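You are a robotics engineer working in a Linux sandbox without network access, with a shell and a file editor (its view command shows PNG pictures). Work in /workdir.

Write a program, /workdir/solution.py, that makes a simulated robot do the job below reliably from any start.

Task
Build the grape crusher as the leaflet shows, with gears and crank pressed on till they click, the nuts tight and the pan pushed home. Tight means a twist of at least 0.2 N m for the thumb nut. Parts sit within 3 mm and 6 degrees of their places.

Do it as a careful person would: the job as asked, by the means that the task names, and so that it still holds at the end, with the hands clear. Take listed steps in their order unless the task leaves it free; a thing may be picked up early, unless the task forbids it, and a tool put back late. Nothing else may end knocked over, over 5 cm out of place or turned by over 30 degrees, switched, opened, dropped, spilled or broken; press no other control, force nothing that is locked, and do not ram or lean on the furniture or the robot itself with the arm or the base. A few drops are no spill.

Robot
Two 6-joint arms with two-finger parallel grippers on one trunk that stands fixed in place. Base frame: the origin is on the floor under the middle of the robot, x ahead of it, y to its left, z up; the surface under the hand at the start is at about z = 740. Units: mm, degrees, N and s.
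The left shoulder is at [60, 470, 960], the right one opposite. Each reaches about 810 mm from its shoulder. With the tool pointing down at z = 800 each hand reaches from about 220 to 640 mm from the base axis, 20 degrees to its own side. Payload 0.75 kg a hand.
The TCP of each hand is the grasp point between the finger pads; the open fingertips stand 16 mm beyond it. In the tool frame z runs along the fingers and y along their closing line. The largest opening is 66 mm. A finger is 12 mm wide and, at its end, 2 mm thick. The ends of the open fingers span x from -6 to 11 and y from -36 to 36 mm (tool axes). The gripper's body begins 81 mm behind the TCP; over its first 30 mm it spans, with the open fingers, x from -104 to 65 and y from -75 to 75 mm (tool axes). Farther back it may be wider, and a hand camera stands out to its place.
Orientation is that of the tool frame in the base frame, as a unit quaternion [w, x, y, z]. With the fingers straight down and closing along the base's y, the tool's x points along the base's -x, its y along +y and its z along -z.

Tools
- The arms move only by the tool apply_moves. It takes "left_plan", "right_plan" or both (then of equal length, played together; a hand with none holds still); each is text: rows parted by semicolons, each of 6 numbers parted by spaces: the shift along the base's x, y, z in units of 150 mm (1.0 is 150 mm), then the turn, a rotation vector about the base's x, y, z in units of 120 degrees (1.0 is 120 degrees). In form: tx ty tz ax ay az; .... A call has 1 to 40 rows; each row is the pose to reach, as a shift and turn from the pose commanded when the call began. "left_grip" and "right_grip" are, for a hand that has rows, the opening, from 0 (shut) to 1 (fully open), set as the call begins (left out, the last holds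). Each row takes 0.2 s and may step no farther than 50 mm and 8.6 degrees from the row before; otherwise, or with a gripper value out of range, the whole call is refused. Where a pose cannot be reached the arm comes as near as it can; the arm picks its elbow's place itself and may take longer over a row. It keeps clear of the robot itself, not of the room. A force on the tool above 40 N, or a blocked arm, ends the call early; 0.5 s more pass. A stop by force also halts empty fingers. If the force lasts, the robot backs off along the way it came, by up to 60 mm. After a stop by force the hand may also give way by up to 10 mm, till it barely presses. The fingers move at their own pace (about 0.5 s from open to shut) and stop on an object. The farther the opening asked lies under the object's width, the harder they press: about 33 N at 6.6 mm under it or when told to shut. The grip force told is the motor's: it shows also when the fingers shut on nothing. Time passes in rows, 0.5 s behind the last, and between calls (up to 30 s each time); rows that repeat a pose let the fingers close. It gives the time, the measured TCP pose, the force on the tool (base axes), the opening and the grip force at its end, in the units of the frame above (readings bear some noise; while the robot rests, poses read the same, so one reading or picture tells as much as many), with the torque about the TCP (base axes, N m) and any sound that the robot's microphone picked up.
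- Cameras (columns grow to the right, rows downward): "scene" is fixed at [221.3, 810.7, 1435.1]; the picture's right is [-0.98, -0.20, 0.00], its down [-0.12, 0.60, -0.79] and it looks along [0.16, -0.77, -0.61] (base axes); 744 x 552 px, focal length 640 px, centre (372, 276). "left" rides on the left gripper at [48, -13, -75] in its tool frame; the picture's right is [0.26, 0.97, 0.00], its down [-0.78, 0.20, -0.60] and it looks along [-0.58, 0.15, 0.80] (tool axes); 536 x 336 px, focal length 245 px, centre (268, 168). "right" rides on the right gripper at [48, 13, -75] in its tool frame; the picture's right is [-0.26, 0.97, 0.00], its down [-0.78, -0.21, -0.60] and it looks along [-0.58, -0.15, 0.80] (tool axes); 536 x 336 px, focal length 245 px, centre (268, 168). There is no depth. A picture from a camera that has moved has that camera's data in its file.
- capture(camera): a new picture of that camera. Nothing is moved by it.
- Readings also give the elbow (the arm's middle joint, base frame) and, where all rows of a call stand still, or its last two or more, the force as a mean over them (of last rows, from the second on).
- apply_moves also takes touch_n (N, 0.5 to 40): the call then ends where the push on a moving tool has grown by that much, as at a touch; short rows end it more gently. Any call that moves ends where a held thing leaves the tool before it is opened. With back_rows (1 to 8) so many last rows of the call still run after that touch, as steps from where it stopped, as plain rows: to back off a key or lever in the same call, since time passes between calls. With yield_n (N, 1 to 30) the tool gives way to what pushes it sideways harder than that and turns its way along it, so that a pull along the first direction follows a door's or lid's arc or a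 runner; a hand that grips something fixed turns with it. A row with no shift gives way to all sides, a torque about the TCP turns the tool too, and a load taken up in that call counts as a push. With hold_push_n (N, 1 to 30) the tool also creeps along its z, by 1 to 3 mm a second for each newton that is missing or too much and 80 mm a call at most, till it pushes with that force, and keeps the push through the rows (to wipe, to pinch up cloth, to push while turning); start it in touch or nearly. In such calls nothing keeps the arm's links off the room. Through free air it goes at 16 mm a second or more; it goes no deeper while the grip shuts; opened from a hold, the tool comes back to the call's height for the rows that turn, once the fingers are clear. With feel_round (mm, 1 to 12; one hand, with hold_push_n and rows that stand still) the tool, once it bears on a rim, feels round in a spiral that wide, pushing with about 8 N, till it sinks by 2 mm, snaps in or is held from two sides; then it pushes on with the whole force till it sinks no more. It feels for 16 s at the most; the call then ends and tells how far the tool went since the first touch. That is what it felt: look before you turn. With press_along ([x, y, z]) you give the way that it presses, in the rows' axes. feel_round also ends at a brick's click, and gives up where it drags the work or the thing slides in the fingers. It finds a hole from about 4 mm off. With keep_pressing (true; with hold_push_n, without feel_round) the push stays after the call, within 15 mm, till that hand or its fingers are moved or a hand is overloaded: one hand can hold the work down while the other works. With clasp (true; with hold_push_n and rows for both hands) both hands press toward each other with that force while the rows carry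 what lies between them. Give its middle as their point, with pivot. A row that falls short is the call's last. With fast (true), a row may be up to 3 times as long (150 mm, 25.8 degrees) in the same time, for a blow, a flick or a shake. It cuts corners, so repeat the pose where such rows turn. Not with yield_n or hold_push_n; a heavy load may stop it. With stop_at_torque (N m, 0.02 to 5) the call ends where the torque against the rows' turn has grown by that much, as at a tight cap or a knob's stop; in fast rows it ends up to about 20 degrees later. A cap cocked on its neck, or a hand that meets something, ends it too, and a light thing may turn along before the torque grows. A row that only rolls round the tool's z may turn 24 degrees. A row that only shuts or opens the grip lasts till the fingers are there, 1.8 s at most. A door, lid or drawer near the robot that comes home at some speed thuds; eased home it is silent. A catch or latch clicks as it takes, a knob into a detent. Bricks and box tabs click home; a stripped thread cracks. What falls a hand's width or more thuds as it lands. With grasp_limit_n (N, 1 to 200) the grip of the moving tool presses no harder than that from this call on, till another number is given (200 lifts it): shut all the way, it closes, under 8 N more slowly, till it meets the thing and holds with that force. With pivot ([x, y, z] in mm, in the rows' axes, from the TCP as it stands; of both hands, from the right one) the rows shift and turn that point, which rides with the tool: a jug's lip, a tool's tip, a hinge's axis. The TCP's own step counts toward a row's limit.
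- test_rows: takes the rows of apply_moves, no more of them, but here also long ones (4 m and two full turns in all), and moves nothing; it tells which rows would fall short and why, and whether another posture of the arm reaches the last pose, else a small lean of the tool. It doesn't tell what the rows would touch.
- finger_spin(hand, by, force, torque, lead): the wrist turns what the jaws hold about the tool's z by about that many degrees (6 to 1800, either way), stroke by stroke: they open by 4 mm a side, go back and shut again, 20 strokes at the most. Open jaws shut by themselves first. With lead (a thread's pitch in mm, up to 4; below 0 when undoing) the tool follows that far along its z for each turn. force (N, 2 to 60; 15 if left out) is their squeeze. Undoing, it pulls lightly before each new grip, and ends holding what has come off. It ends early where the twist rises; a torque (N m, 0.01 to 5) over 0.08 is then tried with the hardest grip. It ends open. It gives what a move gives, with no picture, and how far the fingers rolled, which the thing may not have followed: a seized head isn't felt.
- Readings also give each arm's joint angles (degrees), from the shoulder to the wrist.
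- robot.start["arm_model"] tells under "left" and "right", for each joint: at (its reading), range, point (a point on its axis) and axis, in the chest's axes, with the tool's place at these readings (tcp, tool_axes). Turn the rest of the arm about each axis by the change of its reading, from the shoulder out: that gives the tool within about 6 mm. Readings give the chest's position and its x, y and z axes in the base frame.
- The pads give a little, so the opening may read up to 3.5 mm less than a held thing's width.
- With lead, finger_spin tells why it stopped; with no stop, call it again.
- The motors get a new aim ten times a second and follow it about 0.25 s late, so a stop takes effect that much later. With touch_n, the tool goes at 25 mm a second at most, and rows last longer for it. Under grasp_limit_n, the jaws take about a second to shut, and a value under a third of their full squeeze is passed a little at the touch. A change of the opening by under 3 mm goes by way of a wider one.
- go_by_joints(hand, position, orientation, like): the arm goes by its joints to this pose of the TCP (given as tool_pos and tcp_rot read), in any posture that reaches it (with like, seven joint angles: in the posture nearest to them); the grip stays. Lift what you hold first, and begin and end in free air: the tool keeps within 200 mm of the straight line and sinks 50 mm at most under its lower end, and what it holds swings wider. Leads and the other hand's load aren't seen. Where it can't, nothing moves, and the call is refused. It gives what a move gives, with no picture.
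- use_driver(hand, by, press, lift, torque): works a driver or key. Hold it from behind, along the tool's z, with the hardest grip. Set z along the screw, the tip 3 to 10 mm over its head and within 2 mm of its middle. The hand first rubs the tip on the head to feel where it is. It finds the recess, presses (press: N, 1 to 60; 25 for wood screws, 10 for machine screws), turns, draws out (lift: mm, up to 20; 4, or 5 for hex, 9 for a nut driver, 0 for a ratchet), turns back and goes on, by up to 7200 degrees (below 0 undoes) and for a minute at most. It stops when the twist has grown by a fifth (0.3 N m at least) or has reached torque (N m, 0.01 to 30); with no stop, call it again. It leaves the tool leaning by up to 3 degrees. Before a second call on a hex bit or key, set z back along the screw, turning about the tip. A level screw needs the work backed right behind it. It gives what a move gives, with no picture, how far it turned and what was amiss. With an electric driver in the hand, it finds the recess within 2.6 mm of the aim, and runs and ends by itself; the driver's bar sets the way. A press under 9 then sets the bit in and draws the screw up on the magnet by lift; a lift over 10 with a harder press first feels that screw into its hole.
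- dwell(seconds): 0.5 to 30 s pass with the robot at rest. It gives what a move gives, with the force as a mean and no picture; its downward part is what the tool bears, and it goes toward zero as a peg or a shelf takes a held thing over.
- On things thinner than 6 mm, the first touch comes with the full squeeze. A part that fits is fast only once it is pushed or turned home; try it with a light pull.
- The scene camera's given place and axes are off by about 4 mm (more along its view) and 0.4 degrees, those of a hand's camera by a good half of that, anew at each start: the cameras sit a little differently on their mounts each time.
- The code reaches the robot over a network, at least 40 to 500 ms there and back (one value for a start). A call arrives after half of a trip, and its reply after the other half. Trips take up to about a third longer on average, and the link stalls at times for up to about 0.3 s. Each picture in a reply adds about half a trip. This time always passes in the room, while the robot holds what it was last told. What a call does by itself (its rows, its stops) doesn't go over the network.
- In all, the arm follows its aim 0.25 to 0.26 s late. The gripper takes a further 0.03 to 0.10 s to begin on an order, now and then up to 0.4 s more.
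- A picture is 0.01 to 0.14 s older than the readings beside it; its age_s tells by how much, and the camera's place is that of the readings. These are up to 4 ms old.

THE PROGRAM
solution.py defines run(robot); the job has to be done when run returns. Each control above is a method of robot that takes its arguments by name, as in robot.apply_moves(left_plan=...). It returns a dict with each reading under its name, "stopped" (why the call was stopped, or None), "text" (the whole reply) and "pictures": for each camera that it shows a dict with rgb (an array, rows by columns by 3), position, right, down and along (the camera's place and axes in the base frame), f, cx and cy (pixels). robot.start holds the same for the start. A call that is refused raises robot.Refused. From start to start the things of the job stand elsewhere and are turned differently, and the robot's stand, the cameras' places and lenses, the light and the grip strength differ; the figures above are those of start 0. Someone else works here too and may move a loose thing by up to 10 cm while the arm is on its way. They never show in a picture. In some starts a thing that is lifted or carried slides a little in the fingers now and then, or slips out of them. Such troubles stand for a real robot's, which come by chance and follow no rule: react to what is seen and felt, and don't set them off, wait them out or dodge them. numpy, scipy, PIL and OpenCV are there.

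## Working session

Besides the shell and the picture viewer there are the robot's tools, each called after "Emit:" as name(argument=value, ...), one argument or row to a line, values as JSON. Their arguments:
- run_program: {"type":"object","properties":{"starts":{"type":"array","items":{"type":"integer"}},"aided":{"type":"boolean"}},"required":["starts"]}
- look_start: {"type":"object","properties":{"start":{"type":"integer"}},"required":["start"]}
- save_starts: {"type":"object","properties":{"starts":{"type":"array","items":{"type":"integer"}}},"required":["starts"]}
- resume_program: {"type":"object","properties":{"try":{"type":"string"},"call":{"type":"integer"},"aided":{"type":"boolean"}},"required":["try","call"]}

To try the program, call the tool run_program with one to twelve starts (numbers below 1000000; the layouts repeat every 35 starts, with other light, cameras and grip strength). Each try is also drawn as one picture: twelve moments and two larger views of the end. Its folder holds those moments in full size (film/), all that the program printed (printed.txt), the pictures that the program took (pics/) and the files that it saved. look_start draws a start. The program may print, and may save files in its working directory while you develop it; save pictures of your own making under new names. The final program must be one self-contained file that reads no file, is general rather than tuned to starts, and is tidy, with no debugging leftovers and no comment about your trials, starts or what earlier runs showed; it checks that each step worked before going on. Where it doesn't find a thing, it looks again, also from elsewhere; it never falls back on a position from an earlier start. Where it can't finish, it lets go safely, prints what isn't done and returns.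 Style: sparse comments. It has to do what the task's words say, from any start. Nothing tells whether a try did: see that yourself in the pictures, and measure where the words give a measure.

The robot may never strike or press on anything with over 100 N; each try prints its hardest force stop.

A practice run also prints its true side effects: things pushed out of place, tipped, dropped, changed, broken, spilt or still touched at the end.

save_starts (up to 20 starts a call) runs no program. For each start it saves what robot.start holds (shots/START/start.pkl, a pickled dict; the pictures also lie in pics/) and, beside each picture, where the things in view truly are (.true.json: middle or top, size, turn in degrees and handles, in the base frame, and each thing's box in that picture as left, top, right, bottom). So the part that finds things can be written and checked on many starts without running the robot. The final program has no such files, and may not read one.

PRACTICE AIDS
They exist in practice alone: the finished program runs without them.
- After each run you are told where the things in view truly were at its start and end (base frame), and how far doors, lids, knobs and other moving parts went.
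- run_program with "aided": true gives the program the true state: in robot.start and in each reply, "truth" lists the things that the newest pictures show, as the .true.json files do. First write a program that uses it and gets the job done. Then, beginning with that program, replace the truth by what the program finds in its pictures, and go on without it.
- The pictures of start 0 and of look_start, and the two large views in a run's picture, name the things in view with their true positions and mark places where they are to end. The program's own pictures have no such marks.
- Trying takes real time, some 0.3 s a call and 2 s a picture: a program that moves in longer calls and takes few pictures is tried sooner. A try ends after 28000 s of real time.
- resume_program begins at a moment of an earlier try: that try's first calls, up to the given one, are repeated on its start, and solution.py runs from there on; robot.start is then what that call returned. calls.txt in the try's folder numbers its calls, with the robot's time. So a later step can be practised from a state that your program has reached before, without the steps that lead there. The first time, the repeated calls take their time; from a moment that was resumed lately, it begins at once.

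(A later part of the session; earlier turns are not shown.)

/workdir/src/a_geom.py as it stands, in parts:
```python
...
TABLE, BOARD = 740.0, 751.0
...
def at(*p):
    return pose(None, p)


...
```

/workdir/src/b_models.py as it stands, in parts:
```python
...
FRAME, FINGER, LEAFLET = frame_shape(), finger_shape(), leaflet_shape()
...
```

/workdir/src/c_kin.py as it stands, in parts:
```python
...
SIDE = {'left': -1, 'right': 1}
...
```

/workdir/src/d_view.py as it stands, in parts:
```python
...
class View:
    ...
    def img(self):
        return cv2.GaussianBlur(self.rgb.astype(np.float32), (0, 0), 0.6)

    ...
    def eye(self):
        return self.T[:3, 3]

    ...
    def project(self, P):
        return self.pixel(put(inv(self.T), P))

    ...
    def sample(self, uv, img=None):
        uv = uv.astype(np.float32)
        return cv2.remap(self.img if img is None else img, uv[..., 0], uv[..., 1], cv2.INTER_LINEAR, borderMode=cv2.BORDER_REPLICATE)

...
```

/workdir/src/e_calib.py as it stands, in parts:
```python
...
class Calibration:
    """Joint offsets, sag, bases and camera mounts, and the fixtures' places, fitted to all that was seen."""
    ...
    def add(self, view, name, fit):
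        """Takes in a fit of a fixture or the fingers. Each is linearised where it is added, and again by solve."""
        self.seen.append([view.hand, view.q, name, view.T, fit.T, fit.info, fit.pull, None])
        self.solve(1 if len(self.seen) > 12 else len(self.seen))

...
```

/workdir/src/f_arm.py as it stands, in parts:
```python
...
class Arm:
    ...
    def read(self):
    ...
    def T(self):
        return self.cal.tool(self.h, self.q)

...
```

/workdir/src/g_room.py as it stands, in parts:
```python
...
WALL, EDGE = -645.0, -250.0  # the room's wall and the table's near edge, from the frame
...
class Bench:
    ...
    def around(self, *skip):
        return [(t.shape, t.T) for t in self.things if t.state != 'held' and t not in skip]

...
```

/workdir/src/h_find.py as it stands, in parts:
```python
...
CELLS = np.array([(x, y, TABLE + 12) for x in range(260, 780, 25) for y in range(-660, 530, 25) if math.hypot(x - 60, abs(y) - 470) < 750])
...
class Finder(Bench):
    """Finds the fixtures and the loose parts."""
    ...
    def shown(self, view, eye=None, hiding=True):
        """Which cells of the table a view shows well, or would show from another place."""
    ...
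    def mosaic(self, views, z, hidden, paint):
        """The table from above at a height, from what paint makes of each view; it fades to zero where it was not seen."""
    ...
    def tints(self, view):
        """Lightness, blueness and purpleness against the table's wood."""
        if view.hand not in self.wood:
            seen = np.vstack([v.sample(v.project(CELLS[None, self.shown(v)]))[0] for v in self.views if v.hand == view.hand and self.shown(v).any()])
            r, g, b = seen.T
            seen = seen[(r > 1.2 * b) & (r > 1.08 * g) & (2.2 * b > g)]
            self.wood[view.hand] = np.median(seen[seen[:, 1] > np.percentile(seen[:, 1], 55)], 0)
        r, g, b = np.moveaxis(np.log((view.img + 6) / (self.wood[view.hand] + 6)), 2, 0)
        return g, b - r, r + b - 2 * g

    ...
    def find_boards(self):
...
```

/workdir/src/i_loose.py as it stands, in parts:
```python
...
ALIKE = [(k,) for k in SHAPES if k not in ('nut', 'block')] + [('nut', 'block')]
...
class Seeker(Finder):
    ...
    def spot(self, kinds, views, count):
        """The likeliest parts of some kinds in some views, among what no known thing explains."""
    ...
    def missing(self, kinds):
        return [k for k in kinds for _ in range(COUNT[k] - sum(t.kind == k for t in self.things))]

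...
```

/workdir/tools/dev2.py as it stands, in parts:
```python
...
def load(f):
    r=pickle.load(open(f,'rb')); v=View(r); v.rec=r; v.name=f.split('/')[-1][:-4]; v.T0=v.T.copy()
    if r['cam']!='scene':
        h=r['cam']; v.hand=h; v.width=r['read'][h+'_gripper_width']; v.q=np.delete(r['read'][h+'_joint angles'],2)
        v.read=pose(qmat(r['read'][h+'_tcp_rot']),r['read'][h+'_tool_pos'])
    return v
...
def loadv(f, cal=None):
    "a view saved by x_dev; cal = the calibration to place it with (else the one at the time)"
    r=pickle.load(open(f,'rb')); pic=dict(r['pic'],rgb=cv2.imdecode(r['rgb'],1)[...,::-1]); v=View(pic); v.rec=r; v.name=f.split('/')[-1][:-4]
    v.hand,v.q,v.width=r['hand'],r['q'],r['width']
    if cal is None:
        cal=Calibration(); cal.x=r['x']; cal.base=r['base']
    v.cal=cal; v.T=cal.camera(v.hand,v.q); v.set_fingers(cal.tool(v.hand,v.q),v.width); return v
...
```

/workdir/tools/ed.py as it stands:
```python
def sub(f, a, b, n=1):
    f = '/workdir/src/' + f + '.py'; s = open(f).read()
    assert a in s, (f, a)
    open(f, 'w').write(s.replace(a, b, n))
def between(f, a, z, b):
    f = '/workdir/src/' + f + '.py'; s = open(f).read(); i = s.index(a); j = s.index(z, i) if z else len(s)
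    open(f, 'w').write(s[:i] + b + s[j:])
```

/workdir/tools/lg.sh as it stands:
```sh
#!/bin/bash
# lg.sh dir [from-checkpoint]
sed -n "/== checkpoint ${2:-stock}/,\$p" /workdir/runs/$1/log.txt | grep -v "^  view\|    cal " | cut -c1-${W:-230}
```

View /workdir/runs/042_start95/film.png

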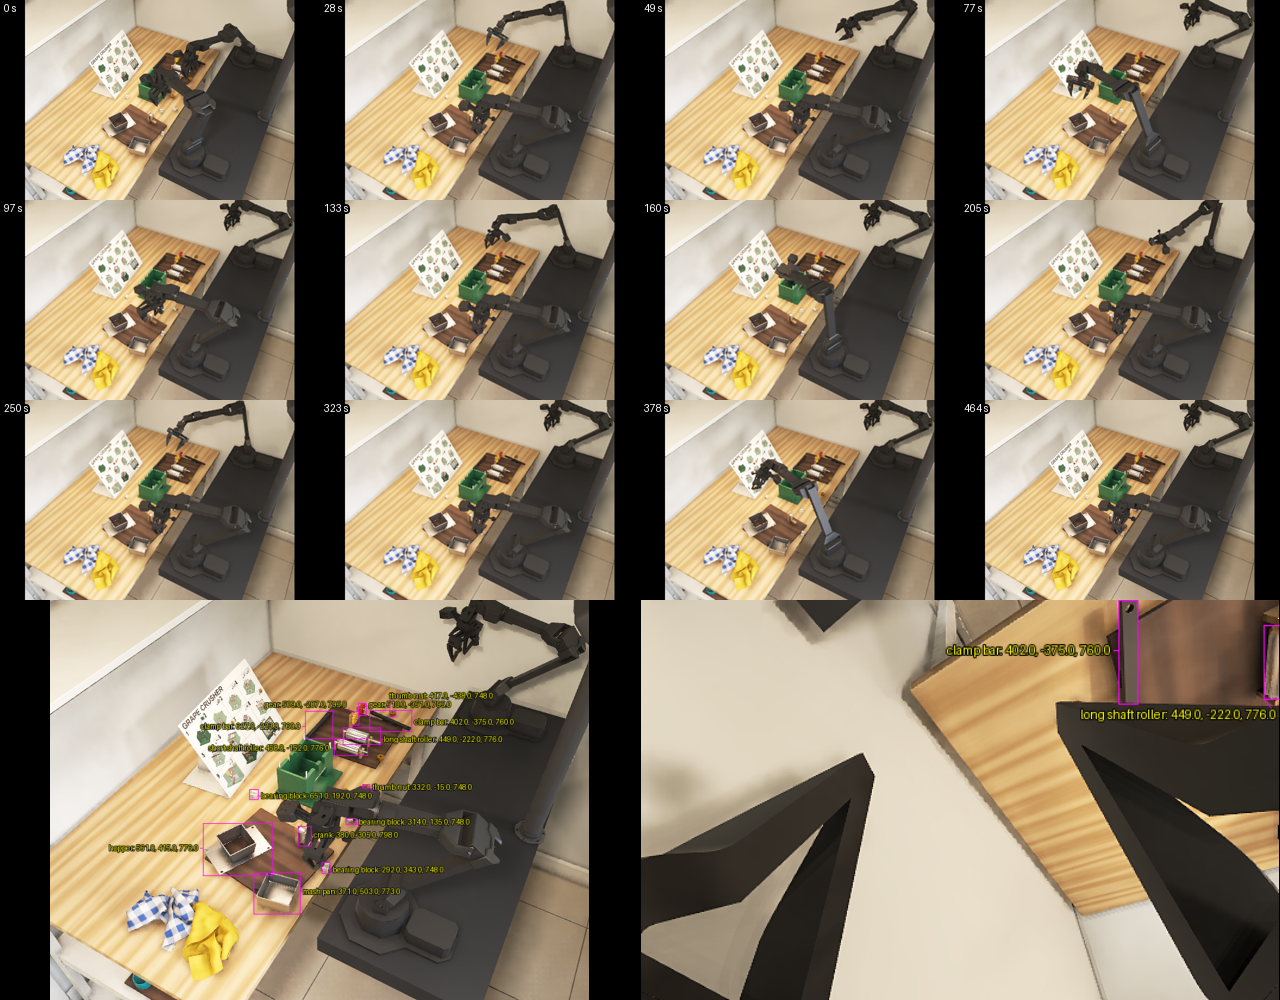

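```bash
cd /workdir; cat > /tmp/e1.py <<'E'
exec(open('/workdir/tools/dev2.py').read())
def say(*a): pass
def setup(d,last):
    b=Finder.__new__(Finder); fs=sorted(glob.glob(d+'/v*.pkl'))
    r=pickle.load(open(fs[last],'rb')); b.cal=Calibration(); b.cal.x=r['x']; b.cal.base=dict(r['base']); b.things=[]; b.wood={}
    b.frame=b.add('frame',FRAME,np.eye(4),'frame'); b.wall=b.frame.T[1,3]+WALL; b.leaflet=b.add('leaflet',LEAFLET,at(198,0,0),'frame')
    b.views=[loadv(f,b.cal) for f in fs[2:last+1]]; return b
if __name__=='__main__':
    b=setup('runs/042_start95',20)
    rgb=np.dstack([b.mosaic(b.views,TABLE+10,b.around(),lambda v:v.img[...,k]) for k in range(3)])
    t=[b.mosaic(b.views,TABLE+10,b.around(),lambda v:b.tints(v)[k]) for k in range(3)]
    def brown(view):
        _, blue, purple = b.tints(view)
        return np.clip((purple - 0.13) / 0.07, -1, 1) * (blue < 0.22) * (purple > -0.25)
    v=b.mosaic(b.views,TABLE+10,b.around(),brown)
    print(b.wood)
    g=lambda a:np.dstack([np.clip(a,0,255)]*3)
    im=np.vstack([rgb,g(128+t[0]*100),g(128+t[1]*300),g(128+t[2]*400),g(128+v*127)])[:,::-1]
    Image.fromarray(cv2.resize(np.clip(im,0,255).astype(np.uint8),None,fx=1.3,fy=1.3)).save('/tmp/o.png')
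    for p in ((450,330),(500,320),(400,380),(480,-120),(420,-300),(600,200),(700,300)):
        i,j=int((p[0]-240)/3),int((p[1]+700)/3); print(p,rgb[i,j],[round(float(x[i,j]),2) for x in t])
E
python /tmp/e1.py; grep -n TROUBLE runs/042_start95/log.txt | head -3; sed -n 28,45p runs/042_start95/log.txt
```

```text
33:TROUBLE stock the hopper board is not found
64:TROUBLE stock the hopper board is not found
90:TROUBLE stock the hopper board is not found
    cal frame sup 0.75 size 631 strain 2.19 [-0.19 -0.01 -0.12 -0.04 -0.53  0.23]
  view 18 left t 72.30 call 42
    cal frame sup 0.76 size 1797 strain 1.56 [-0.14 -0.02  0.   -0.4   0.15 -0.05]
  view 19 left t 76.50 call 44
    cal frame sup 0.83 size 391 strain 1.44 [-0.04  0.04  0.02  0.04 -0.75  0.62]
TROUBLE stock the hopper board is not found
  regain done t 76.50 
  view 20 left t 76.50 call 45
  view 21 right t 78.50 call 47
  view 22 left t 82.20 call 50
    cal frame sup 0.80 size 1592 strain 0.77 [-0.92  2.35  2.5   1.33 -5.21 -2.34]
  view 23 left t 88.50 call 53
    cal frame sup 0.79 size 1897 strain 4.20 [-0.77 -0.06  0.09 -0.34  0.99  0.73]
  view 24 left t 92.10 call 55
    cal frame sup 0.76 size 1852 strain 2.48 [-0.03  0.05 -0.01 -1.94  0.25 -0.84]
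  view 25 right t 102.30 call 59
    cal frame sup 0.82 size 1677 strain 2.11 [ 0.4  -2.98  2.55  3.84  3.32  8.13]
  view 26 right t 105.80 call 61Traceback (most recent call last):
  File "/tmp/e1.py", line 9, in <module>
    b=setup('runs/042_start95',20)
  File "/tmp/e1.py", line 6, in setup
    b.frame=b.add('frame',FRAME,np.eye(4),'frame'); b.wall=b.frame.T[1,3]+WALL; b.leaflet=b.add('leaflet',LEAFLET,at(198,0,0),'frame')
                                                           ^^^^^^^^^
  File "/workdir/src/g_room.py", line 32, in T
    return self.cal.fixture(self.anchor) @ self.local if self.anchor else self.local
           ~~~~~~~~~~~~~~~~^^^^^^^^^^^^^
  File "/workdir/src/e_calib.py", line 66, in fixture
    return moved(self.base[name], np.array([0, 0, d[2], d[0], d[1], 0]))
                 ~~~~~~~~~^^^^^^
KeyError: 'frame'
```

View /tmp/o.png

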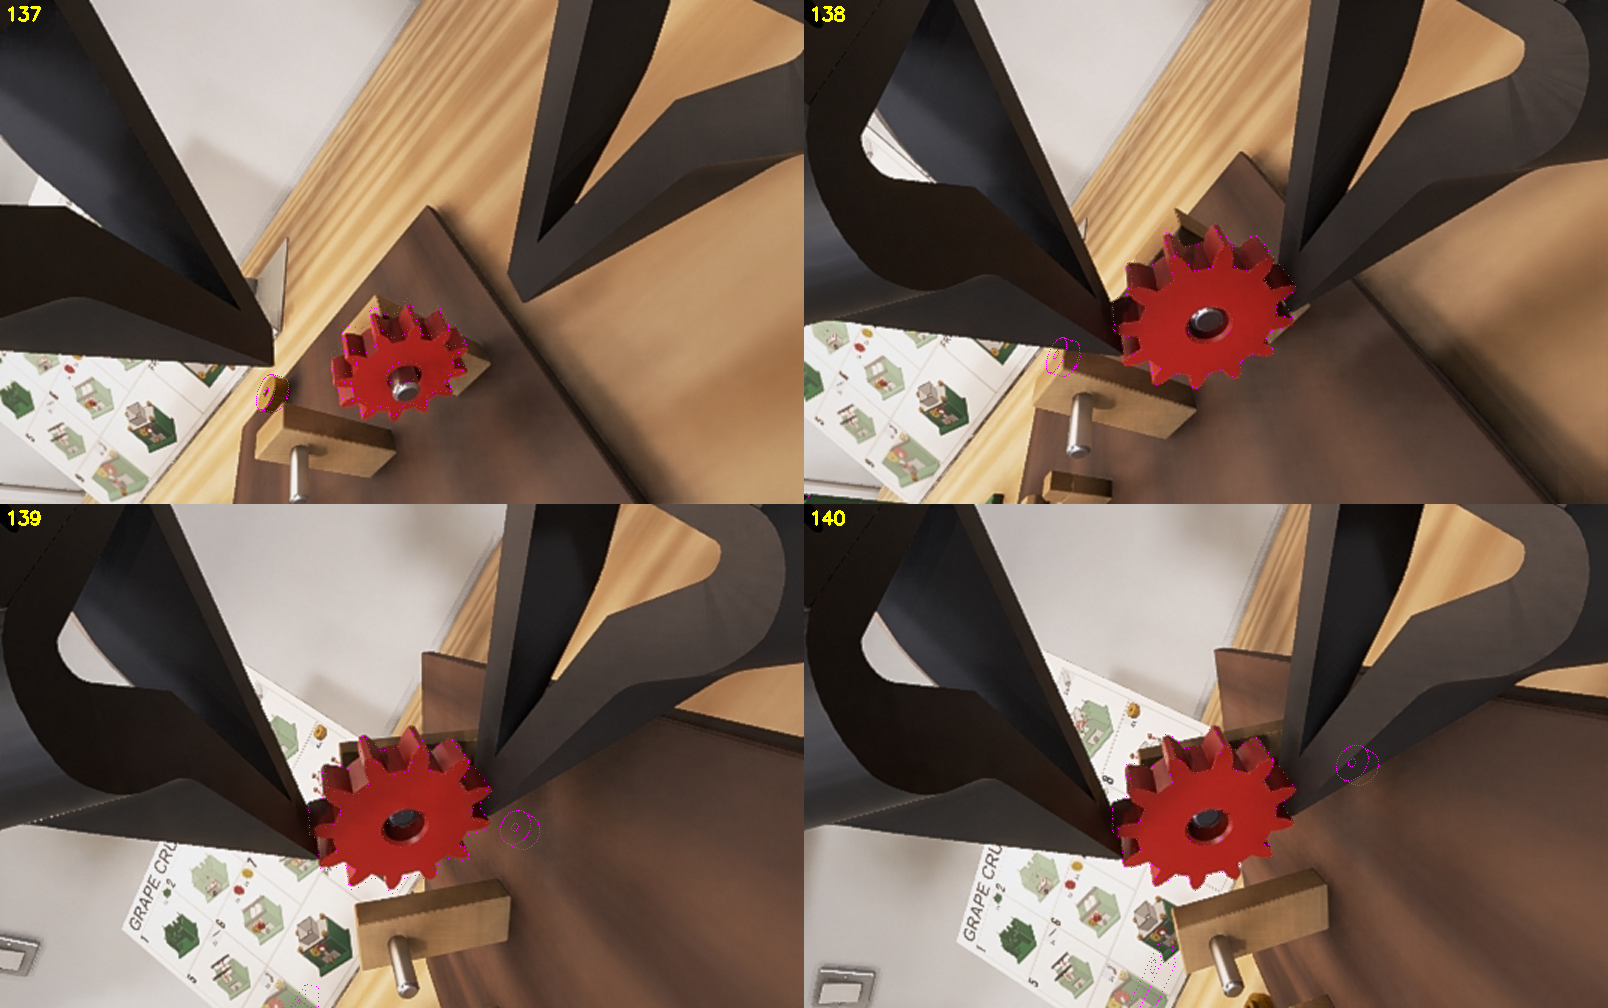

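```bash
cd /workdir; sed -i "s/setup('runs\/042_start95',20)/setup('runs\/042_start95',19)/" /tmp/e1.py; python /tmp/e1.py
```

```text
{'left': array([160.79, 138.8 ,  97.73], dtype=float32), 'right': array([244.45, 199.84, 135.04], dtype=float32)}
(450, 330) [139.27 116.99  96.63] [-0.16, 0.13, 0.18]
(500, 320) [131.3  108.06  85.77] [-0.23, 0.07, 0.16]
(400, 380) [132.05 109.56  88.11] [-0.22, 0.09, 0.16]
(480, -120) [172.49 154.46 137.94] [-0.37, 0.22, 0.17]
(420, -300) [133.87  97.26  75.42] [-0.68, 0.03, 0.25]
(600, 200) [219.17 221.55 170.75] [0.46, 0.23, -0.07]
(700, 300) [211.66 209.39 153.77] [0.39, 0.17, -0.1]
```

View /tmp/o.png

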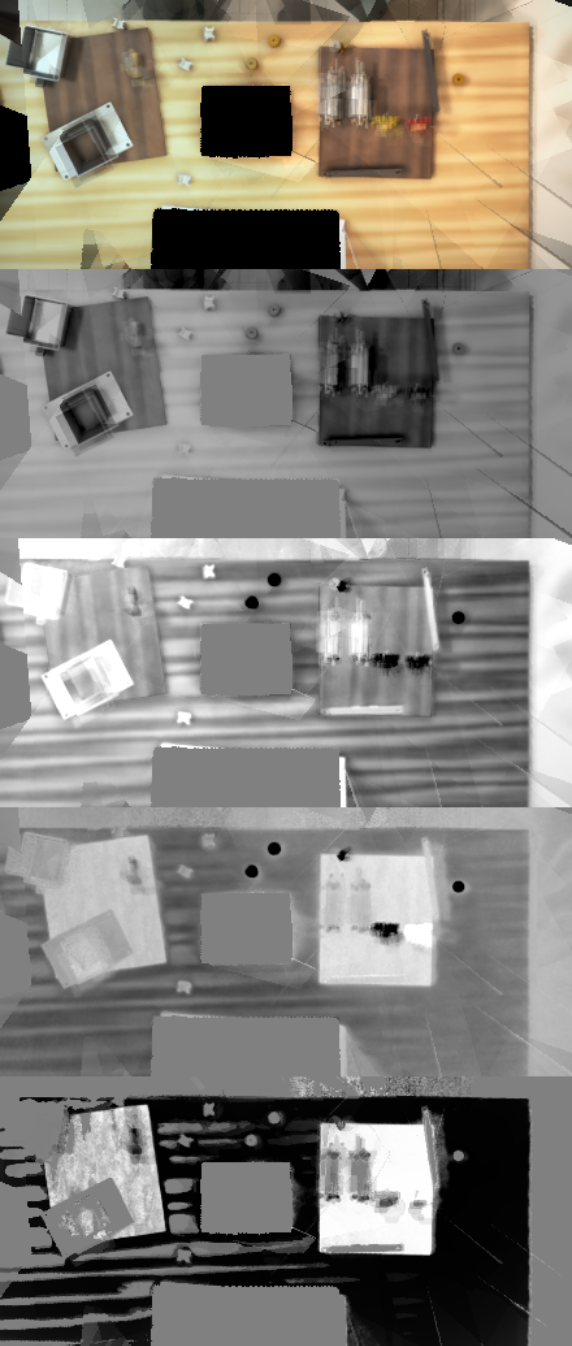

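```bash
cd /workdir; cat > /tmp/e2.py <<'E'
exec(open('/tmp/e1.py').read().split("if __name__")[0])
import re
from multiprocessing import Pool
def one(d):
    try:
        log=open(d+'/log.txt').read()
        m=re.search(r'view (\d+) \w+ t [\d.]+ call \d+\n(?:    cal frame.*\n)*(?:    cal (roller|hopper) board|TROUBLE stock)',log)
        if not m or not log.startswith('  view 0 left t 0.00'): return
        b=setup(d,int(m.group(1))); out=d.split('/')[1]
        for h in SIDE:
            seen = np.vstack([v.sample(v.project(CELLS[None, b.shown(v)]))[0] for v in b.views if v.hand == h and b.shown(v).any()])
            r,g,bl=seen.T; res=[]
            for keep in ((r > 1.2 * bl) & (r > 1.08 * g) & (2.2 * bl > g), (r > 1.12 * bl) & (g > 1.1 * bl) & (r > 0.92 * g) & (2.2 * bl > g)):
                s=seen[keep]; w=np.median(s[s[:, 1] > np.percentile(s[:, 1], 55)], 0); res.append(w); out+=' %s k%.2f'%(np.round(w).astype(int),keep.mean())
            r,g,bl=np.log((res[1]+6)/(res[0]+6)); out+=' d %.2f %.2f %.2f |'%(g,bl-r,r+bl-2*g)
        return out
    except Exception as e: return d+' '+repr(e)
ds=sorted(glob.glob('runs/0[34]*_start*'))
seen={}
for d in ds: seen[d.split('_')[1]]=d
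with Pool(4) as p:
    for o in p.map(one,list(seen.values())):
        if o: print(o)
E
nproc; python /tmp/e2.py
```

```text
2
runs/040_start0 FileNotFoundError(2, 'No such file or directory')
034_start14 [217 185 136] k0.82 [217 185 137] k0.82 d 0.00 0.00 0.00 | [253 206 148] k0.74 [255 220 161] k0.84 d 0.06 0.07 -0.04 |
034_start17 [254 213 154] k0.82 [255 217 161] k0.87 d 0.02 0.04 0.01 | [248 203 144] k0.63 [255 229 163] k0.76 d 0.12 0.10 -0.09 |
runs/041_start1 FileNotFoundError(2, 'No such file or directory')
034_start12 [229 191 139] k0.88 [230 191 140] k0.86 d 0.00 -0.00 0.00 | [199 172 127] k0.77 [208 182 134] k0.85 d 0.05 0.01 -0.01 |
034_start13 [243 204 143] k0.79 [246 211 149] k0.83 d 0.03 0.02 -0.01 | [241 195 129] k0.86 [243 199 133] k0.90 d 0.02 0.02 -0.00 |
036_start2 [220 190 137] k0.80 [220 190 138] k0.81 d 0.00 0.01 0.00 | [212 174 116] k0.87 [212 174 117] k0.87 d 0.00 0.01 0.00 |
036_start28 [244 201 146] k0.84 [245 202 147] k0.82 d 0.00 -0.00 -0.00 | [190 161 115] k0.85 [191 161 117] k0.85 d 0.00 0.01 0.01 |
034_start32 [247 217 158] k0.69 [251 224 168] k0.79 d 0.03 0.04 0.02 | [198 166 117] k0.84 [199 167 118] k0.85 d 0.01 0.01 -0.00 |
034_start5 [242 201 140] k0.86 [242 202 143] k0.87 d 0.01 0.02 0.01 | [213 179 127] k0.78 [218 186 133] k0.82 d 0.03 0.02 0.00 |
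034_start7 [205 183 141] k0.72 [209 188 148] k0.74 d 0.03 0.02 0.00 | [187 148 106] k0.86 [189 150 108] k0.81 d 0.01 0.01 -0.00 |
037_start35 [234 204 153] k0.83 [235 205 155] k0.85 d 0.01 0.01 0.01 | [204 169 122] k0.91 [205 170 122] k0.90 d 0.01 0.00 -0.01 |
037_start36 [237 211 166] k0.69 [241 219 177] k0.76 d 0.04 0.05 0.01 | [218 189 146] k0.81 [222 195 153] k0.81 d 0.03 0.03 0.00 |
037_start37 [239 204 146] k0.82 [239 205 147] k0.83 d 0.00 0.00 -0.00 | [226 186 124] k0.86 [230 190 127] k0.89 d 0.03 0.01 -0.01 |
037_start39 [206 176 126] k0.84 [206 177 127] k0.84 d 0.00 0.00 0.00 | [218 172 118] k0.92 [218 173 119] k0.91 d 0.01 0.01 -0.00 |
037_start40 [234 206 143] k0.81 [236 209 146] k0.87 d 0.01 0.01 -0.00 | [221 183 128] k0.87 [222 185 130] k0.88 d 0.01 0.01 -0.00 |
037_start41 [224 195 140] k0.79 [225 196 142] k0.81 d 0.01 0.01 0.01 | [226 185 131] k0.87 [229 190 135] k0.88 d 0.02 0.01 -0.00 |
037_start42 [203 165 112] k0.88 [203 165 112] k0.87 d 0.00 0.00 0.00 | [214 173 113] k0.88 [214 174 113] k0.91 d 0.01 0.01 -0.00 |
037_start46 [230 195 144] k0.86 [231 195 144] k0.84 d 0.00 -0.00 -0.00 | [210 164 119] k0.92 [210 164 118] k0.91 d -0.00 -0.01 0.00 |
037_start47 [225 188 125] k0.92 [225 188 126] k0.92 d 0.00 0.00 0.00 | [216 175 114] k0.92 [218 177 117] k0.94 d 0.01 0.02 0.00 |
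runs/038_start48 FileNotFoundError(2, 'No such file or directory')
037_start63 [230 190 133] k0.89 [230 190 133] k0.88 d 0.00 0.00 0.00 | [210 176 125] k0.89 [211 177 126] k0.90 d 0.01 0.00 0.00 |
037_start67 [230 201 149] k0.74 [233 204 153] k0.76 d 0.02 0.02 0.01 | [225 189 134] k0.86 [227 191 135] k0.88 d 0.01 0.00 -0.00 |
039_start43 [229 194 134] k0.91 [231 197 137] k0.93 d 0.01 0.01 0.00 | [234 204 144] k0.86 [237 210 151] k0.90 d 0.03 0.04 0.00 |
039_start50 [238 203 158] k0.73 [241 206 161] k0.68 d 0.02 0.01 -0.01 | [246 203 147] k0.82 [249 208 152] k0.83 d 0.03 0.02 -0.01 |
039_start53 [233 203 147] k0.85 [233 203 147] k0.84 d 0.00 0.00 -0.00 | [221 186 130] k0.88 [224 190 134] k0.89 d 0.02 0.02 0.00 |
039_start54 [225 184 129] k0.89 [225 185 129] k0.85 d 0.01 -0.00 -0.01 | [228 184 127] k0.89 [230 186 129] k0.91 d 0.01 0.01 0.00 |
039_start56 [234 199 143] k0.84 [234 200 144] k0.83 d 0.00 0.00 -0.00 | [215 173 123] k0.91 [216 175 124] k0.92 d 0.01 0.00 -0.01 |
039_start57 [207 182 131] k0.78 [209 188 137] k0.85 d 0.03 0.03 -0.01 | [222 184 133] k0.83 [225 188 136] k0.86 d 0.02 0.01 0.00 |
039_start58 [167 145 106] k0.85 [168 147 108] k0.85 d 0.02 0.02 -0.01 | [237 199 143] k0.85 [239 204 149] k0.89 d 0.02 0.02 0.00 |
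039_start59 [230 199 144] k0.77 [234 200 147] k0.82 d 0.01 0.01 0.02 | [232 190 125] k0.91 [233 190 126] k0.91 d 0.00 -0.00 0.00 |
039_start64 [219 193 139] k0.75 [221 197 143] k0.79 d 0.02 0.02 -0.01 | [244 198 139] k0.78 [251 210 150] k0.86 d 0.05 0.04 -0.01 |
039_start65 [202 177 122] k0.73 [206 183 129] k0.81 d 0.03 0.02 0.00 | [221 182 127] k0.89 [222 184 128] k0.90 d 0.01 0.01 -0.00 |
039_start68 [238 204 144] k0.75 [245 215 159] k0.82 d 0.05 0.06 0.02 | [202 169 119] k0.85 [204 173 122] k0.87 d 0.02 0.02 -0.01 |
039_start69 [233 197 140] k0.79 [234 198 140] k0.78 d 0.00 -0.00 -0.00 | [197 174 126] k0.73 [210 186 135] k0.80 d 0.07 0.01 -0.01 |
042_start101 [209 187 147] k0.69 [218 201 164] k0.79 d 0.07 0.06 0.00 | [176 155 119] k0.70 [185 168 136] k0.74 d 0.08 0.08 0.03 |
042_start73 [240 199 139] k0.79 [245 207 144] k0.85 d 0.03 0.01 -0.01 | [225 180 126] k0.90 [225 181 127] k0.90 d 0.00 0.01 0.00 |
042_start76 [231 192 138] k0.82 [231 193 138] k0.82 d 0.00 0.00 0.00 | [229 179 120] k0.89 [229 180 120] k0.90 d 0.00 0.00 -0.00 |
042_start80 [249 208 142] k0.82 [251 210 145] k0.86 d 0.01 0.02 0.01 | [200 156 103] k0.91 [200 156 103] k0.90 d -0.00 0.00 0.00 |
042_start82 [231 195 139] k0.82 [233 199 144] k0.85 d 0.02 0.02 0.00 | [221 188 133] k0.83 [228 195 140] k0.90 d 0.03 0.02 0.01 |
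042_start83 [243 212 161] k0.73 [245 216 167] k0.76 d 0.02 0.03 0.01 | [217 179 133] k0.86 [218 180 134] k0.82 d 0.01 0.00 -0.00 |
042_start86 [240 204 134] k0.90 [240 205 135] k0.92 d 0.00 0.01 0.00 | [216 175 115] k0.94 [216 176 115] k0.94 d 0.00 0.00 -0.00 |
042_start89 [249 205 141] k0.87 [249 206 142] k0.87 d 0.01 0.00 -0.00 | [176 137  91] k0.93 [176 137  91] k0.93 d 0.00 0.00 0.00 |
042_start90 [235 200 141] k0.78 [236 202 144] k0.79 d 0.01 0.01 0.00 | [217 179 127] k0.88 [217 180 128] k0.88 d 0.01 0.00 -0.00 |
042_start95 [161 139  98] k0.37 [210 209 154] k0.80 d 0.40 0.17 -0.10 | [244 200 135] k0.89 [247 203 138] k0.93 d 0.01 0.01 0.00 |
042_start96 [234 201 143] k0.81 [237 205 146] k0.86 d 0.02 0.01 -0.01 | [190 154 107] k0.88 [190 155 108] k0.89 d 0.01 0.01 -0.01 |
042_start97 [221 187 130] k0.91 [221 188 131] k0.92 d 0.01 0.01 -0.00 | [236 194 126] k0.92 [238 197 128] k0.95 d 0.01 0.01 -0.00 |
```

```bash
cd /workdir; python - <<'E'
exec(open('/workdir/tools/ed.py').read())
sub('h_find',"seen = seen[(r > 1.2 * b) & (r > 1.08 * g) & (2.2 * b > g)]","seen = seen[(r > 1.12 * b) & (g > 1.1 * b) & (r > 0.9 * g) & (2.2 * b > g)]")
sub('h_find',"np.percentile(seen[:, 1], 55)","np.percentile(seen[:, 1], 45)")
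E
cat > /tmp/e3.py <<'E'
exec(open('/tmp/e1.py').read().split("if __name__")[0])
import re
for d in ('runs/042_start95','runs/042_start101','runs/034_start17','runs/042_start89'):
    log=open(d+'/log.txt').read()
    m=re.search(r'view (\d+) \w+ t [\d.]+ call \d+\n(?:    cal frame.*\n)*(?:    cal (roller|hopper) board|TROUBLE stock)',log)
    b=setup(d,int(m.group(1))); b.__class__=Builder; b.stocked=False
    fp=footprints
    def footprints(*a):
        r=fp(*a)
        if a[-1]==1: print('board score',r[0][0],r[0][1][:2,3])
        return r
    b.cal.seen=[]
    try: b.find_boards()
    except Exception as e: print(repr(e))
    footprints=fp
    print(d,b.wood)
    for kinds in ALIKE:
        if b.missing(kinds):
            print(kinds,[(f.kind[0],*np.round(f.T[:2,3]).astype(int).tolist(),round(float(f.merit),2)) for f in b.spot(kinds,b.views,2*len(b.missing(kinds))+4)])
E
python /tmp/e3.py; W=150 tools/lg.sh 042_start89 | head -30
```

```text
board score 0.7308396866884996 [ 498. -250.]
board score 0.735513750224273 [468. 383.]
runs/042_start95 {'left': array([208.24, 204.97, 148.27], dtype=float32), 'right': array([243.25, 198.28, 134.69], dtype=float32)}
('pan',) [('p', 361, 502, 0.71), ('p', 361, 503, 0.69), ('p', 809, -137, 0.31), ('p', 554, 403, 0.08), ('p', 351, 553, 0.03), ('p', 596, 492, -0.07)]
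('hopper',) [('h', 565, 416, 0.73), ('h', 354, 559, 0.21), ('h', 526, 342, -0.07), ('h', 343, 495, -0.16), ('h', 603, 497, -0.17), ('h', 618, 12, -0.37)]
('bar',) [('b', 633, -224, 0.58), ('b', 405, -376, 0.57), ('b', 631, -289, 0.16), ('b', 275, 196, 0.02), ('b', 275, -167, 0.08), ('b', 277, -110, 0.03), ('b', 275, -438, 0.08), ('b', 276, 267, 0.01)]
('nut', 'block') [('n', 334, -15, 0.66), ('b', 317, 136, 0.66), ('b', 654, 194, 0.63), ('n', 420, -440, 0.63), ('b', 388, 191, 0.59), ('n', 386, 38, 0.59), ('n', 349, -168, 0.6), ('b', 294, 344, 0.56), ('b', 755, -164, 0.18), ('b', 857, -173, 0.1), ('b', 275, -566, -0.04), ('b', 279, 430, -0.02), ('b', 279, -525, -0.06), ('n', 283, -583, -0.07), ('b', 281, -520, -0.06), ('b', 279, -492, -0.08), ('b', 276, 477, -0.09), ('b', 275, -198, -0.1), ('n', 280, 395, -0.21), ('n', 274, 405, -0.22)]
board score 0.7126549473136309 [ 444. -343.]
board score 0.7185176364562658 [438. 248.]
runs/042_start101 {'left': array([214.5 , 195.37, 157.78], dtype=float32), 'right': array([180.67, 163.6 , 130.59], dtype=float32)}
('pan',) [('p', 272, 302, 0.71), ('p', 273, 326, 0.34), ('p', 490, 237, 0.25), ('p', 528, 566, 0.21), ('p', 780, 126, 0.08), ('p', 475, 201, -0.02)]
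('hopper',) [('h', 490, 237, 0.82), ('h', 271, 295, 0.14), ('h', 561, 588, 0.06), ('h', 433, 124, 0.01), ('h', 351, 317, -0.15), ('h', 547, 507, -0.29)]
('bar',) [('b', 366, -508, 0.54), ('b', 591, -272, 0.49), ('b', 453, 47, 0.15), ('b', 557, 558, 0.18), ('b', 295, -521, 0.11), ('b', 235, 288, -0.01), ('b', 480, -481, -0.02), ('b', 285, 339, -0.07)]
('nut', 'block') [('n', 280, -202, 0.67), ('n', 448, -187, 0.67), ('n', 639, -397, 0.63), ('n', 517, -269, 0.65), ('b', 454, 399, 0.58), ('b', 289, -98, 0.53), ('b', 622, 92, 0.43), ('b', 305, 339, 0.33), ('n', 337, 563, 0.21), ('b', 304, 324, 0.24), ('b', 545, 578, 0.21), ('b', 307, 297, 0.16), ('n', 531, 47, 0.11), ('n', 470, 47, 0.12), ('n', 399, 40, 0.08), ('n', 428, 47, 0.07), ('n', 459, 48, 0.04), ('n', 434, 47, 0.01), ('n', 492, 47, 0.0), ('b', 725, 161, -0.08)]
board score 0.7057114324411228 [ 492. -298.]
board score 0.6775035292259027 [495. 290.]
runs/034_start17 {'left': array([253.85, 212.98, 154.3 ], dtype=float32), 'right': array([254.3 , 217.65, 156.11], dtype=float32)}
('pan',) [('p', 430, 319, 0.8), ('p', 574, 286, 0.25), ('p', 663, 289, 0.05), ('p', 651, 121, -0.21), ('p', 648, -41, -0.29), ('p', 644, -106, -0.3)]
('hopper',) [('h', 623, 292, 0.76), ('h', 432, 318, 0.16), ('h', 528, 285, -0.08), ('h', 618, -49, -0.24), ('h', 611, 41, -0.29), ('h', 655, -178, -0.32)]
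('bar',) [('b', 581, -299, 0.49), ('b', 625, -298, 0.5), ('b', 277, -464, 0.2), ('b', 278, -150, 0.09), ('b', 277, -347, 0.02), ('b', 530, -99, 0.04), ('b', 280, -39, -0.01), ('b', 287, -250, -0.07)]
('nut', 'block') [('n', 314, -174, 0.72), ('n', 302, -233, 0.73), ('b', 520, 145, 0.67), ('b', 346, 173, 0.65), ('n', 558, -455, 0.61), ('b', 435, 466, 0.58), ('b', 587, -33, 0.15), ('b', 469, -98, 0.15), ('n', 525, -99, 0.14), ('n', 560, -107, 0.15), ('n', 500, -106, 0.09), ('b', 449, -92, 0.12), ('n', 537, -102, 0.1), ('b', 278, -580, -0.04), ('b', 277, -612, -0.1), ('b', 277, -594, -0.11), ('b', 275, -551, -0.13), ('b', 277, 571, -0.1), ('b', 273, -629, -0.2), ('b', 276, 401, -0.18)]
board score 0.6738802621355504 [ 477. -298.]
board score 0.7004260193853796 [510. 329.]
runs/042_start89 {'left': array([246.43, 200.37, 136.66], dtype=float32), 'right': array([171.16, 131.73,  87.26], dtype=float32)}
('pan',) [('p', 400, 417, 0.81), ('p', 597, 309, 0.32), ('p', 553, 152, -0.06), ('p', 624, -127, -0.19), ('p', 632, 15, -0.28), ('p', 691, 134, -0.3)]
('hopper',) [('h', 648, 315, 0.86), ('h', 396, 419, 0.21), ('h', 581, 322, -0.07), ('h', 629, -115, -0.2), ('h', 645, -15, -0.41), ('h', 689, 53, -0.42)]
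('bar',) [('b', 607, -301, 0.61), ('b', 567, -330, 0.41), ('b', 645, 267, 0.2), ('b', 358, 471, 0.12), ('b', 605, -379, 0.11), ('b', 445, -261, 0.07), ('b', 445, 397, 0.07), ('b', 431, -351, -0.19)]
('nut', 'block') [('b', 475, 316, 0.72), ('n', 370, -25, 0.74), ('b', 322, 12, 0.71), ('n', 350, -344, 0.68), ('b', 639, 92, 0.66), ('n', 587, -134, 0.65), ('b', 295, 155, 0.6), ('n', 654, -257, 0.59), ('b', 573, 562, 0.47), ('b', 732, -229, 0.26), ('b', 788, -236, 0.22), ('b', 563, 273, 0.24), ('b', 576, 368, 0.21), ('b', 739, -227, 0.16), ('b', 804, -237, 0.1), ('n', 858, -245, -0.0), ('n', 841, -240, 0.0), ('b', 640, 124, -0.3), ('n', 633, 162, -0.31), ('b', 620, 19, -0.32)]
== checkpoint stock call 134 t 271.80
  inspect ('nut',) [370.36 -24.78 746.12] -> nut [371.17 -25.29 746.98] [-0.  0.  1.] 0.65 0.87 clue 1.00 
  best_plan nut loose [371.17 -25.29 746.98] 0.13 [('start:r/w25/l0', 'table:r/w25/l0')] 
  close_on nut width 25.00 of 25.80 miss [-0.02  0.68 -0.11] 
  best_plan nut held [371.09 -25.48 746.31] 0.13 [('start:r/w25/l0', 'table:r/w25/l1')] 
  set_down done t 313.40 
  inspect ('block',) [321.47  11.65 748.27] -> block [322.33  11.28 747.5 ] [ 0.01 -0.    1.  ] 0.63 0.81 clue 1.00 
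  best_plan block loose [322.33  11.28 747.5 ] 0.14 [('start:l/w18/l0', 'table:l/w18/l0')] 
  close_on block width 17.30 of 18 miss [-0.79  1.74 -2.43] 
  best_plan block held [322.18  12.71 747.35] 0.66 [('start:l/w18/l1', 'table:l/w18/l0')] 
  set_down done t 354.80 
  inspect ('pan',) [400.14 416.93 769.4 ] -> pan [401.62 416.99 770.55] [0.01 0.01 1.  ] 0.83 0.87 clue 0.77 
  best_plan pan loose [401.62 416.99 770.55] 1.19 [('start:l/w2/l0', 'goal:l/w2/l1')] 
  close_on pan width 2.40 of 2 miss [0.2  0.12 0.49] 
  best_plan pan held [400.   416.04 771.01] 1.11 [('start:l/w2/l0', 'goal:l/w2/l2')] 
    peck from [  0.08  -0.08  -0.01 -47.17   0.05   0.26] aside [ 0.  0. -0.]
    peck to [ 2.42  0.96 -0.92] left -2.42 seen [ 0.21 -0.1  -0.55  2.33  0.39 -0.65] [-4.7  8.  -0.9] T[-70, 1, 35] y-91 t3
    poke plan left 1.31 [ 0.77  0.   -0.64] [-79.6  -0.   31. ]
    poke left [-82.42  -4.57  30.08] [-8.2  4.6  3.8] 2.81
    found pan 0.54 370 [ 0.54  0.69  0.73 -2.18  1.45 -0.  ]
    found pan 0.85 457 [-0.82 -1.36 -0.86 -0.35 -0.31  0.32]
== checkpoint pan call 232 t 444.00
  inspect ('block',) [474.55 315.86 760.06] -> block [476.67 315.61 758.8 ] [ 0. -0.  1.] 0.68 0.83 clue 1.00 
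  best_plan block loose [476.67 315.61 758.8 ] 8.59 [('start:l/w18/l46/tw12', 'goal:l/w18/l46')] (9.1s cpu-wall)
  close_on block width 17.50 of 18 miss [ 1.1  -0.89  0.68] 
    hold block sup 0.80 size 313 change [-3.23  0.04  4.27  0.12  0.08 -0.05] width 17.50
  best_plan block held [476.55 315.97 759.78] 2.05 [('start:l/w18/l45', 'goal:l/w18/l45')] 
    peck from [-0.17 -0.14 -0.04  0.04  0.22 27.56] aside [-0.  0. -0.]
    peck to [-0.1  -0.26 -1.51] left -1.51 seen [-0.19 -0.09 -0.11  0.07 -0.2  -1.82] [-3.1  1.9  2.5] T[50, 21, 97] y-90 t1
    found block 0.87 310 [ 0.45 -0.2  -0.24  0.41  0.    0.35]
```

```bash
cd /workdir; grep -H -B2 -A3 "  nudge " runs/0[34]*/log.txt | grep -v -e "  view" -e "cal " | cut -c1-200 | tail -30; sed -n 1,60p src/b_models.py; grep -n "def strain" -A12 src/c_kin.py; grep -n "def within_reach" -A12 src/c_kin.py
```

```text
runs/037_start46/log.txt:    nudge [-0.92  0.38  0.  ] 50 right [ 0.    0.64 -0.77]
--
runs/037_start46/log.txt-  inspect ('block',) [385.05  92.71 748.33] -> block [403.71  91.15 748.11] [-0.   -0.01  1.  ] 0.59 0.79 clue 1.00 
runs/037_start46/log.txt-  best_plan block loose [403.71  91.15 748.11] inf [] (9.0s cpu-wall)
runs/037_start46/log.txt:    nudge [-0.92  0.38  0.  ] 50 right [ 0.    0.64 -0.77]
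--
runs/037_start46/log.txt-  inspect ('block',) [357.52 110.28 748.11] -> block [366.35 114.24 748.36] [ 0.01 -0.01  1.  ] 0.59 0.76 clue 1.00 
runs/037_start46/log.txt-  best_plan block loose [366.35 114.24 748.36] inf [] (14.3s cpu-wall)
runs/037_start46/log.txt:    nudge [-0.71  0.71  0.  ] 50 right [ 0.    0.77 -0.64]
--
runs/037_start46/log.txt-  inspect ('block',) [330.99 149.6  748.36] -> block [336.96 146.6  748.11] [ 0.01 -0.01  1.  ] 0.57 0.76 clue 1.00 
runs/037_start46/log.txt-  best_plan block loose [336.96 146.6  748.11] inf [] (13.6s cpu-wall)
runs/037_start46/log.txt:    nudge [-0.71  0.71  0.  ] 50 left [-0.35  0.35 -0.87]
runs/037_start46/log.txt-  TEXT 205 heard: thud, thud
--
runs/039_start43/log.txt-  inspect ('bar',) [ 699.91 -293.45  746.68] -> bar [ 699.98 -293.19  745.87] [ 1.   -0.   -0.04] 0.63 0.85 clue 1.00 
runs/039_start43/log.txt-  best_plan bar loose [ 699.98 -293.19  745.87] inf [] 
runs/039_start43/log.txt:    nudge [-1.  0.  0.] 25 right [ 0.43  0.25 -0.87]
--
runs/039_start54/log.txt-  inspect ('block',) [639.95  92.51 747.01] -> block [638.89  92.17 746.59] [-0.01 -0.02  1.  ] 0.61 0.82 clue 1.00 
runs/039_start54/log.txt-  best_plan block loose [638.89  92.17 746.59] inf [] 
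runs/039_start54/log.txt:    nudge [1. 0. 0.] 25 left [ 0.32 -0.56 -0.77]
--
runs/039_start68/log.txt-  inspect ('block',) [551.83 100.69 756.06] -> block [551.84 101.24 756.63] [ 0.33 -0.47  0.82] 0.64 0.80 clue 1.00 
runs/039_start68/log.txt-  best_plan block loose [551.84 101.24 756.63] inf [] 
runs/039_start68/log.txt:    nudge [-1.  0.  0.] 50 left [ 0.   -0.64 -0.77]
--
runs/042_start83/log.txt-  inspect ('block',) [620.19  34.62 747.19] -> block [620.18  35.57 747.63] [-0.01 -0.02  1.  ] 0.59 0.85 clue 1.00 
runs/042_start83/log.txt-  best_plan block loose [620.18  35.57 747.63] inf [] 
runs/042_start83/log.txt:    nudge [1. 0. 0.] 25 left [ 0.38 -0.66 -0.64]


# ---------------------------------------------------------------- shapes (x away from the robot, y to its left, as built in)

def frame_shape():
    S = [box(-92, 66, -100, 100, 0, 9), box(44, 56, -92, 92, 9, 87), box(-56, -44, -92, 92, 57, 87)]
    for s in (-1, 1):
        for t in (-1, 1):
            S.append(prism([(t * 92, 87), (t * 31.5, 87), (t * 31.5, 112.5), (t * 32.7, 115), (t * 92, 115)], 0, s * 44, s * 56))
            S.append(cyl(2, np.array([s * 50, t * 80, 0]), 2.8, 115, 142, 16))
        S.append(prism([(-10.5, 87), (10.5, 87), (10.5, 112.5), (9.3, 115), (-9.3, 115), (-10.5, 112.5)], 0, s * 44, s * 56))
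        S.append(prism([(-56, s * 92), (-56, s * 47.5), (-53, s * 45.5), (-44, s * 45.5), (-44, s * 92)], 2, 9, 57))
        S += [box(-44, 44, s * 92, s * 84, 9, 115), box(-44, 44, s * 45.5, s * 51, 9, 57)]
    return Shape(S, 4)


def finger_shape():
    blade = [(x, y, 16) for x in (8.36, -1.54) for y in (-0.12, 1.17)]
    blade += [(21.75, 5.87, -54), (-26.95, 7, -54), (18.98, 23.89, -36.52), (-19.61, 23.89, -36.52), (21.75, 24.83, -54), (-26.95, 24.83, -54)]
    return Shape([np.array(blade), cyl(1, np.array([18.8, 0, -49.7]), 8.3, 6.2, 26, 18), box(-18, 19.2, 7.3, 25.7, -81, -54)], 2)


def roller_board_shape():
    S = [box(-119.7, 179.5, -227.3, 31.7, 0, 10.5)]
    for x, y in itertools.product((-50, 50), (0, -70)):
        S.append(box(x - 4, x + 4, y - 14, y + 14, 10.5, 30))
        S += [prism([(y + t * 14, 30), (y + t * 5.6, 30), (y + t * 5.6, 36), (y + t * 7.8, 40.7), (y + t * 14, 40.7)], 0, x - 4, x + 4) for t in (-1, 1)]
    for y in (-136.1, -200.1):
        S += [box(50.3, 61.7, y - 10.8, y + 10.8, 10.5, 69.5), cyl(0, np.array([0, y, 56.3]), 3.3, 30.5, 50.3, 12)]
    return Shape(S, 4)


def hopper_board_shape():
    return Shape([box(-76, 223.3, -41.7, 217.5, 0, 10.5), box(23.6, 35.3, -10.8, 10.8, 10.5, 95), cyl(0, Z * 82, 3.3, 2, 23.6, 12)], 4)


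def leaflet_shape():
    shape = Shape([prism([(0, 4), (150, 264), (190, 4)], 1, -211, 211)], 8)
    shape.keep(shape.P[:, 0] < shape.P[:, 2] * 0.577)
    return shape


def pan_shape():
    S = [box(-48, 48, -42.4, 42.4, -21.6, -19.6), box(-73.6, -49.8, -8, 8, -7, 7)]
    for s in (-1, 1):
        S += [box(s * 47.8, s * 49.8, -40.4, 40.4, -21.6, 21.6), box(-45.8, 45.8, s * 42.4, s * 44.4, -21.6, 21.6)]
        S += [prism(np.array([(49.8, 40.4), (48.6, 43.2), (45.8, 44.4), (45.8, 42.4), (47.8, 40.4)]) * [s, t], 2, -21.6, 21.6) for t in (-1, 1)]
    return Shape(S, 3)


def hopper_shape():
    S, rims = [], ((38.6, 33.1, 1.7), (44.8, 42, 47.8))
    for s in (-1, 1):
        S += [box(s * 38.6, s * 57, -90.2, 90.2, 0, 1.7), box(-38.6, 38.6, s * 33.1, s * 90.2, 0, 1.7)]
        S.append(np.array([(s * (x + d), t * (y + d), z) for x, y, z in rims for d in (0, 1.7) for t in (-1, 1)]))
        S.append(np.array([(t * (x + d), s * (y + d), z) for x, y, z in rims for d in (0, 1.7) for t in (-1, 1)]))
    return Shape(S, 3, [(ring(2, np.array([x, y, 1.7]), 3.7, 12), Z) for x, y in STUDS])


def block_shape():
63:def strain(q):
64-    """How awkward a posture is: 0 well inside the joints' working range, infinite outside it."""
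65-    room = np.minimum(q - RANGE[0], RANGE[1] - q)
66-    cost = np.maximum(1 - room / [20, 17, 25, 60, 20, 25], 0) ** 2 @ [1, 1, 2, 1, 1, 1] + 2.5 * np.maximum(1 - room[..., 1] / 2.5, 0) ** 2
67-    return np.where((room > 0).all(-1), cost, np.inf)
68-
69-
70-def leverage(h, q):
71-    """Each joint's share of the arm's weight, about 1 with the arm stretched out level."""
72-    T, axes, points = chain(h, q)
73-    masses = [(1, (points[1] + points[2]) / 2, 0.8), (2, (points[2] + points[3]) / 2, 0.9), (4, T[:3, 3] - T[:3, 2] * 120, 0.9)]
74-    torque = np.zeros(6)
75-    for last, p, m in masses:
57:def within_reach(h, T):
58-    """The pose T, drawn toward the shoulder if the arm would have to stretch for it."""
59-    out = T[:3, 3] - T[:3, 2] * HAND - shoulder(h)
60-    return shifted(T, -unit(out) * max(norm(out) - 599, 0))
61-
62-
63-def strain(q):
64-    """How awkward a posture is: 0 well inside the joints' working range, infinite outside it."""
65-    room = np.minimum(q - RANGE[0], RANGE[1] - q)
66-    cost = np.maximum(1 - room / [20, 17, 25, 60, 20, 25], 0) ** 2 @ [1, 1, 2, 1, 1, 1] + 2.5 * np.maximum(1 - room[..., 1] / 2.5, 0) ** 2
67-    return np.where((room > 0).all(-1), cost, np.inf)
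68-
69-
```

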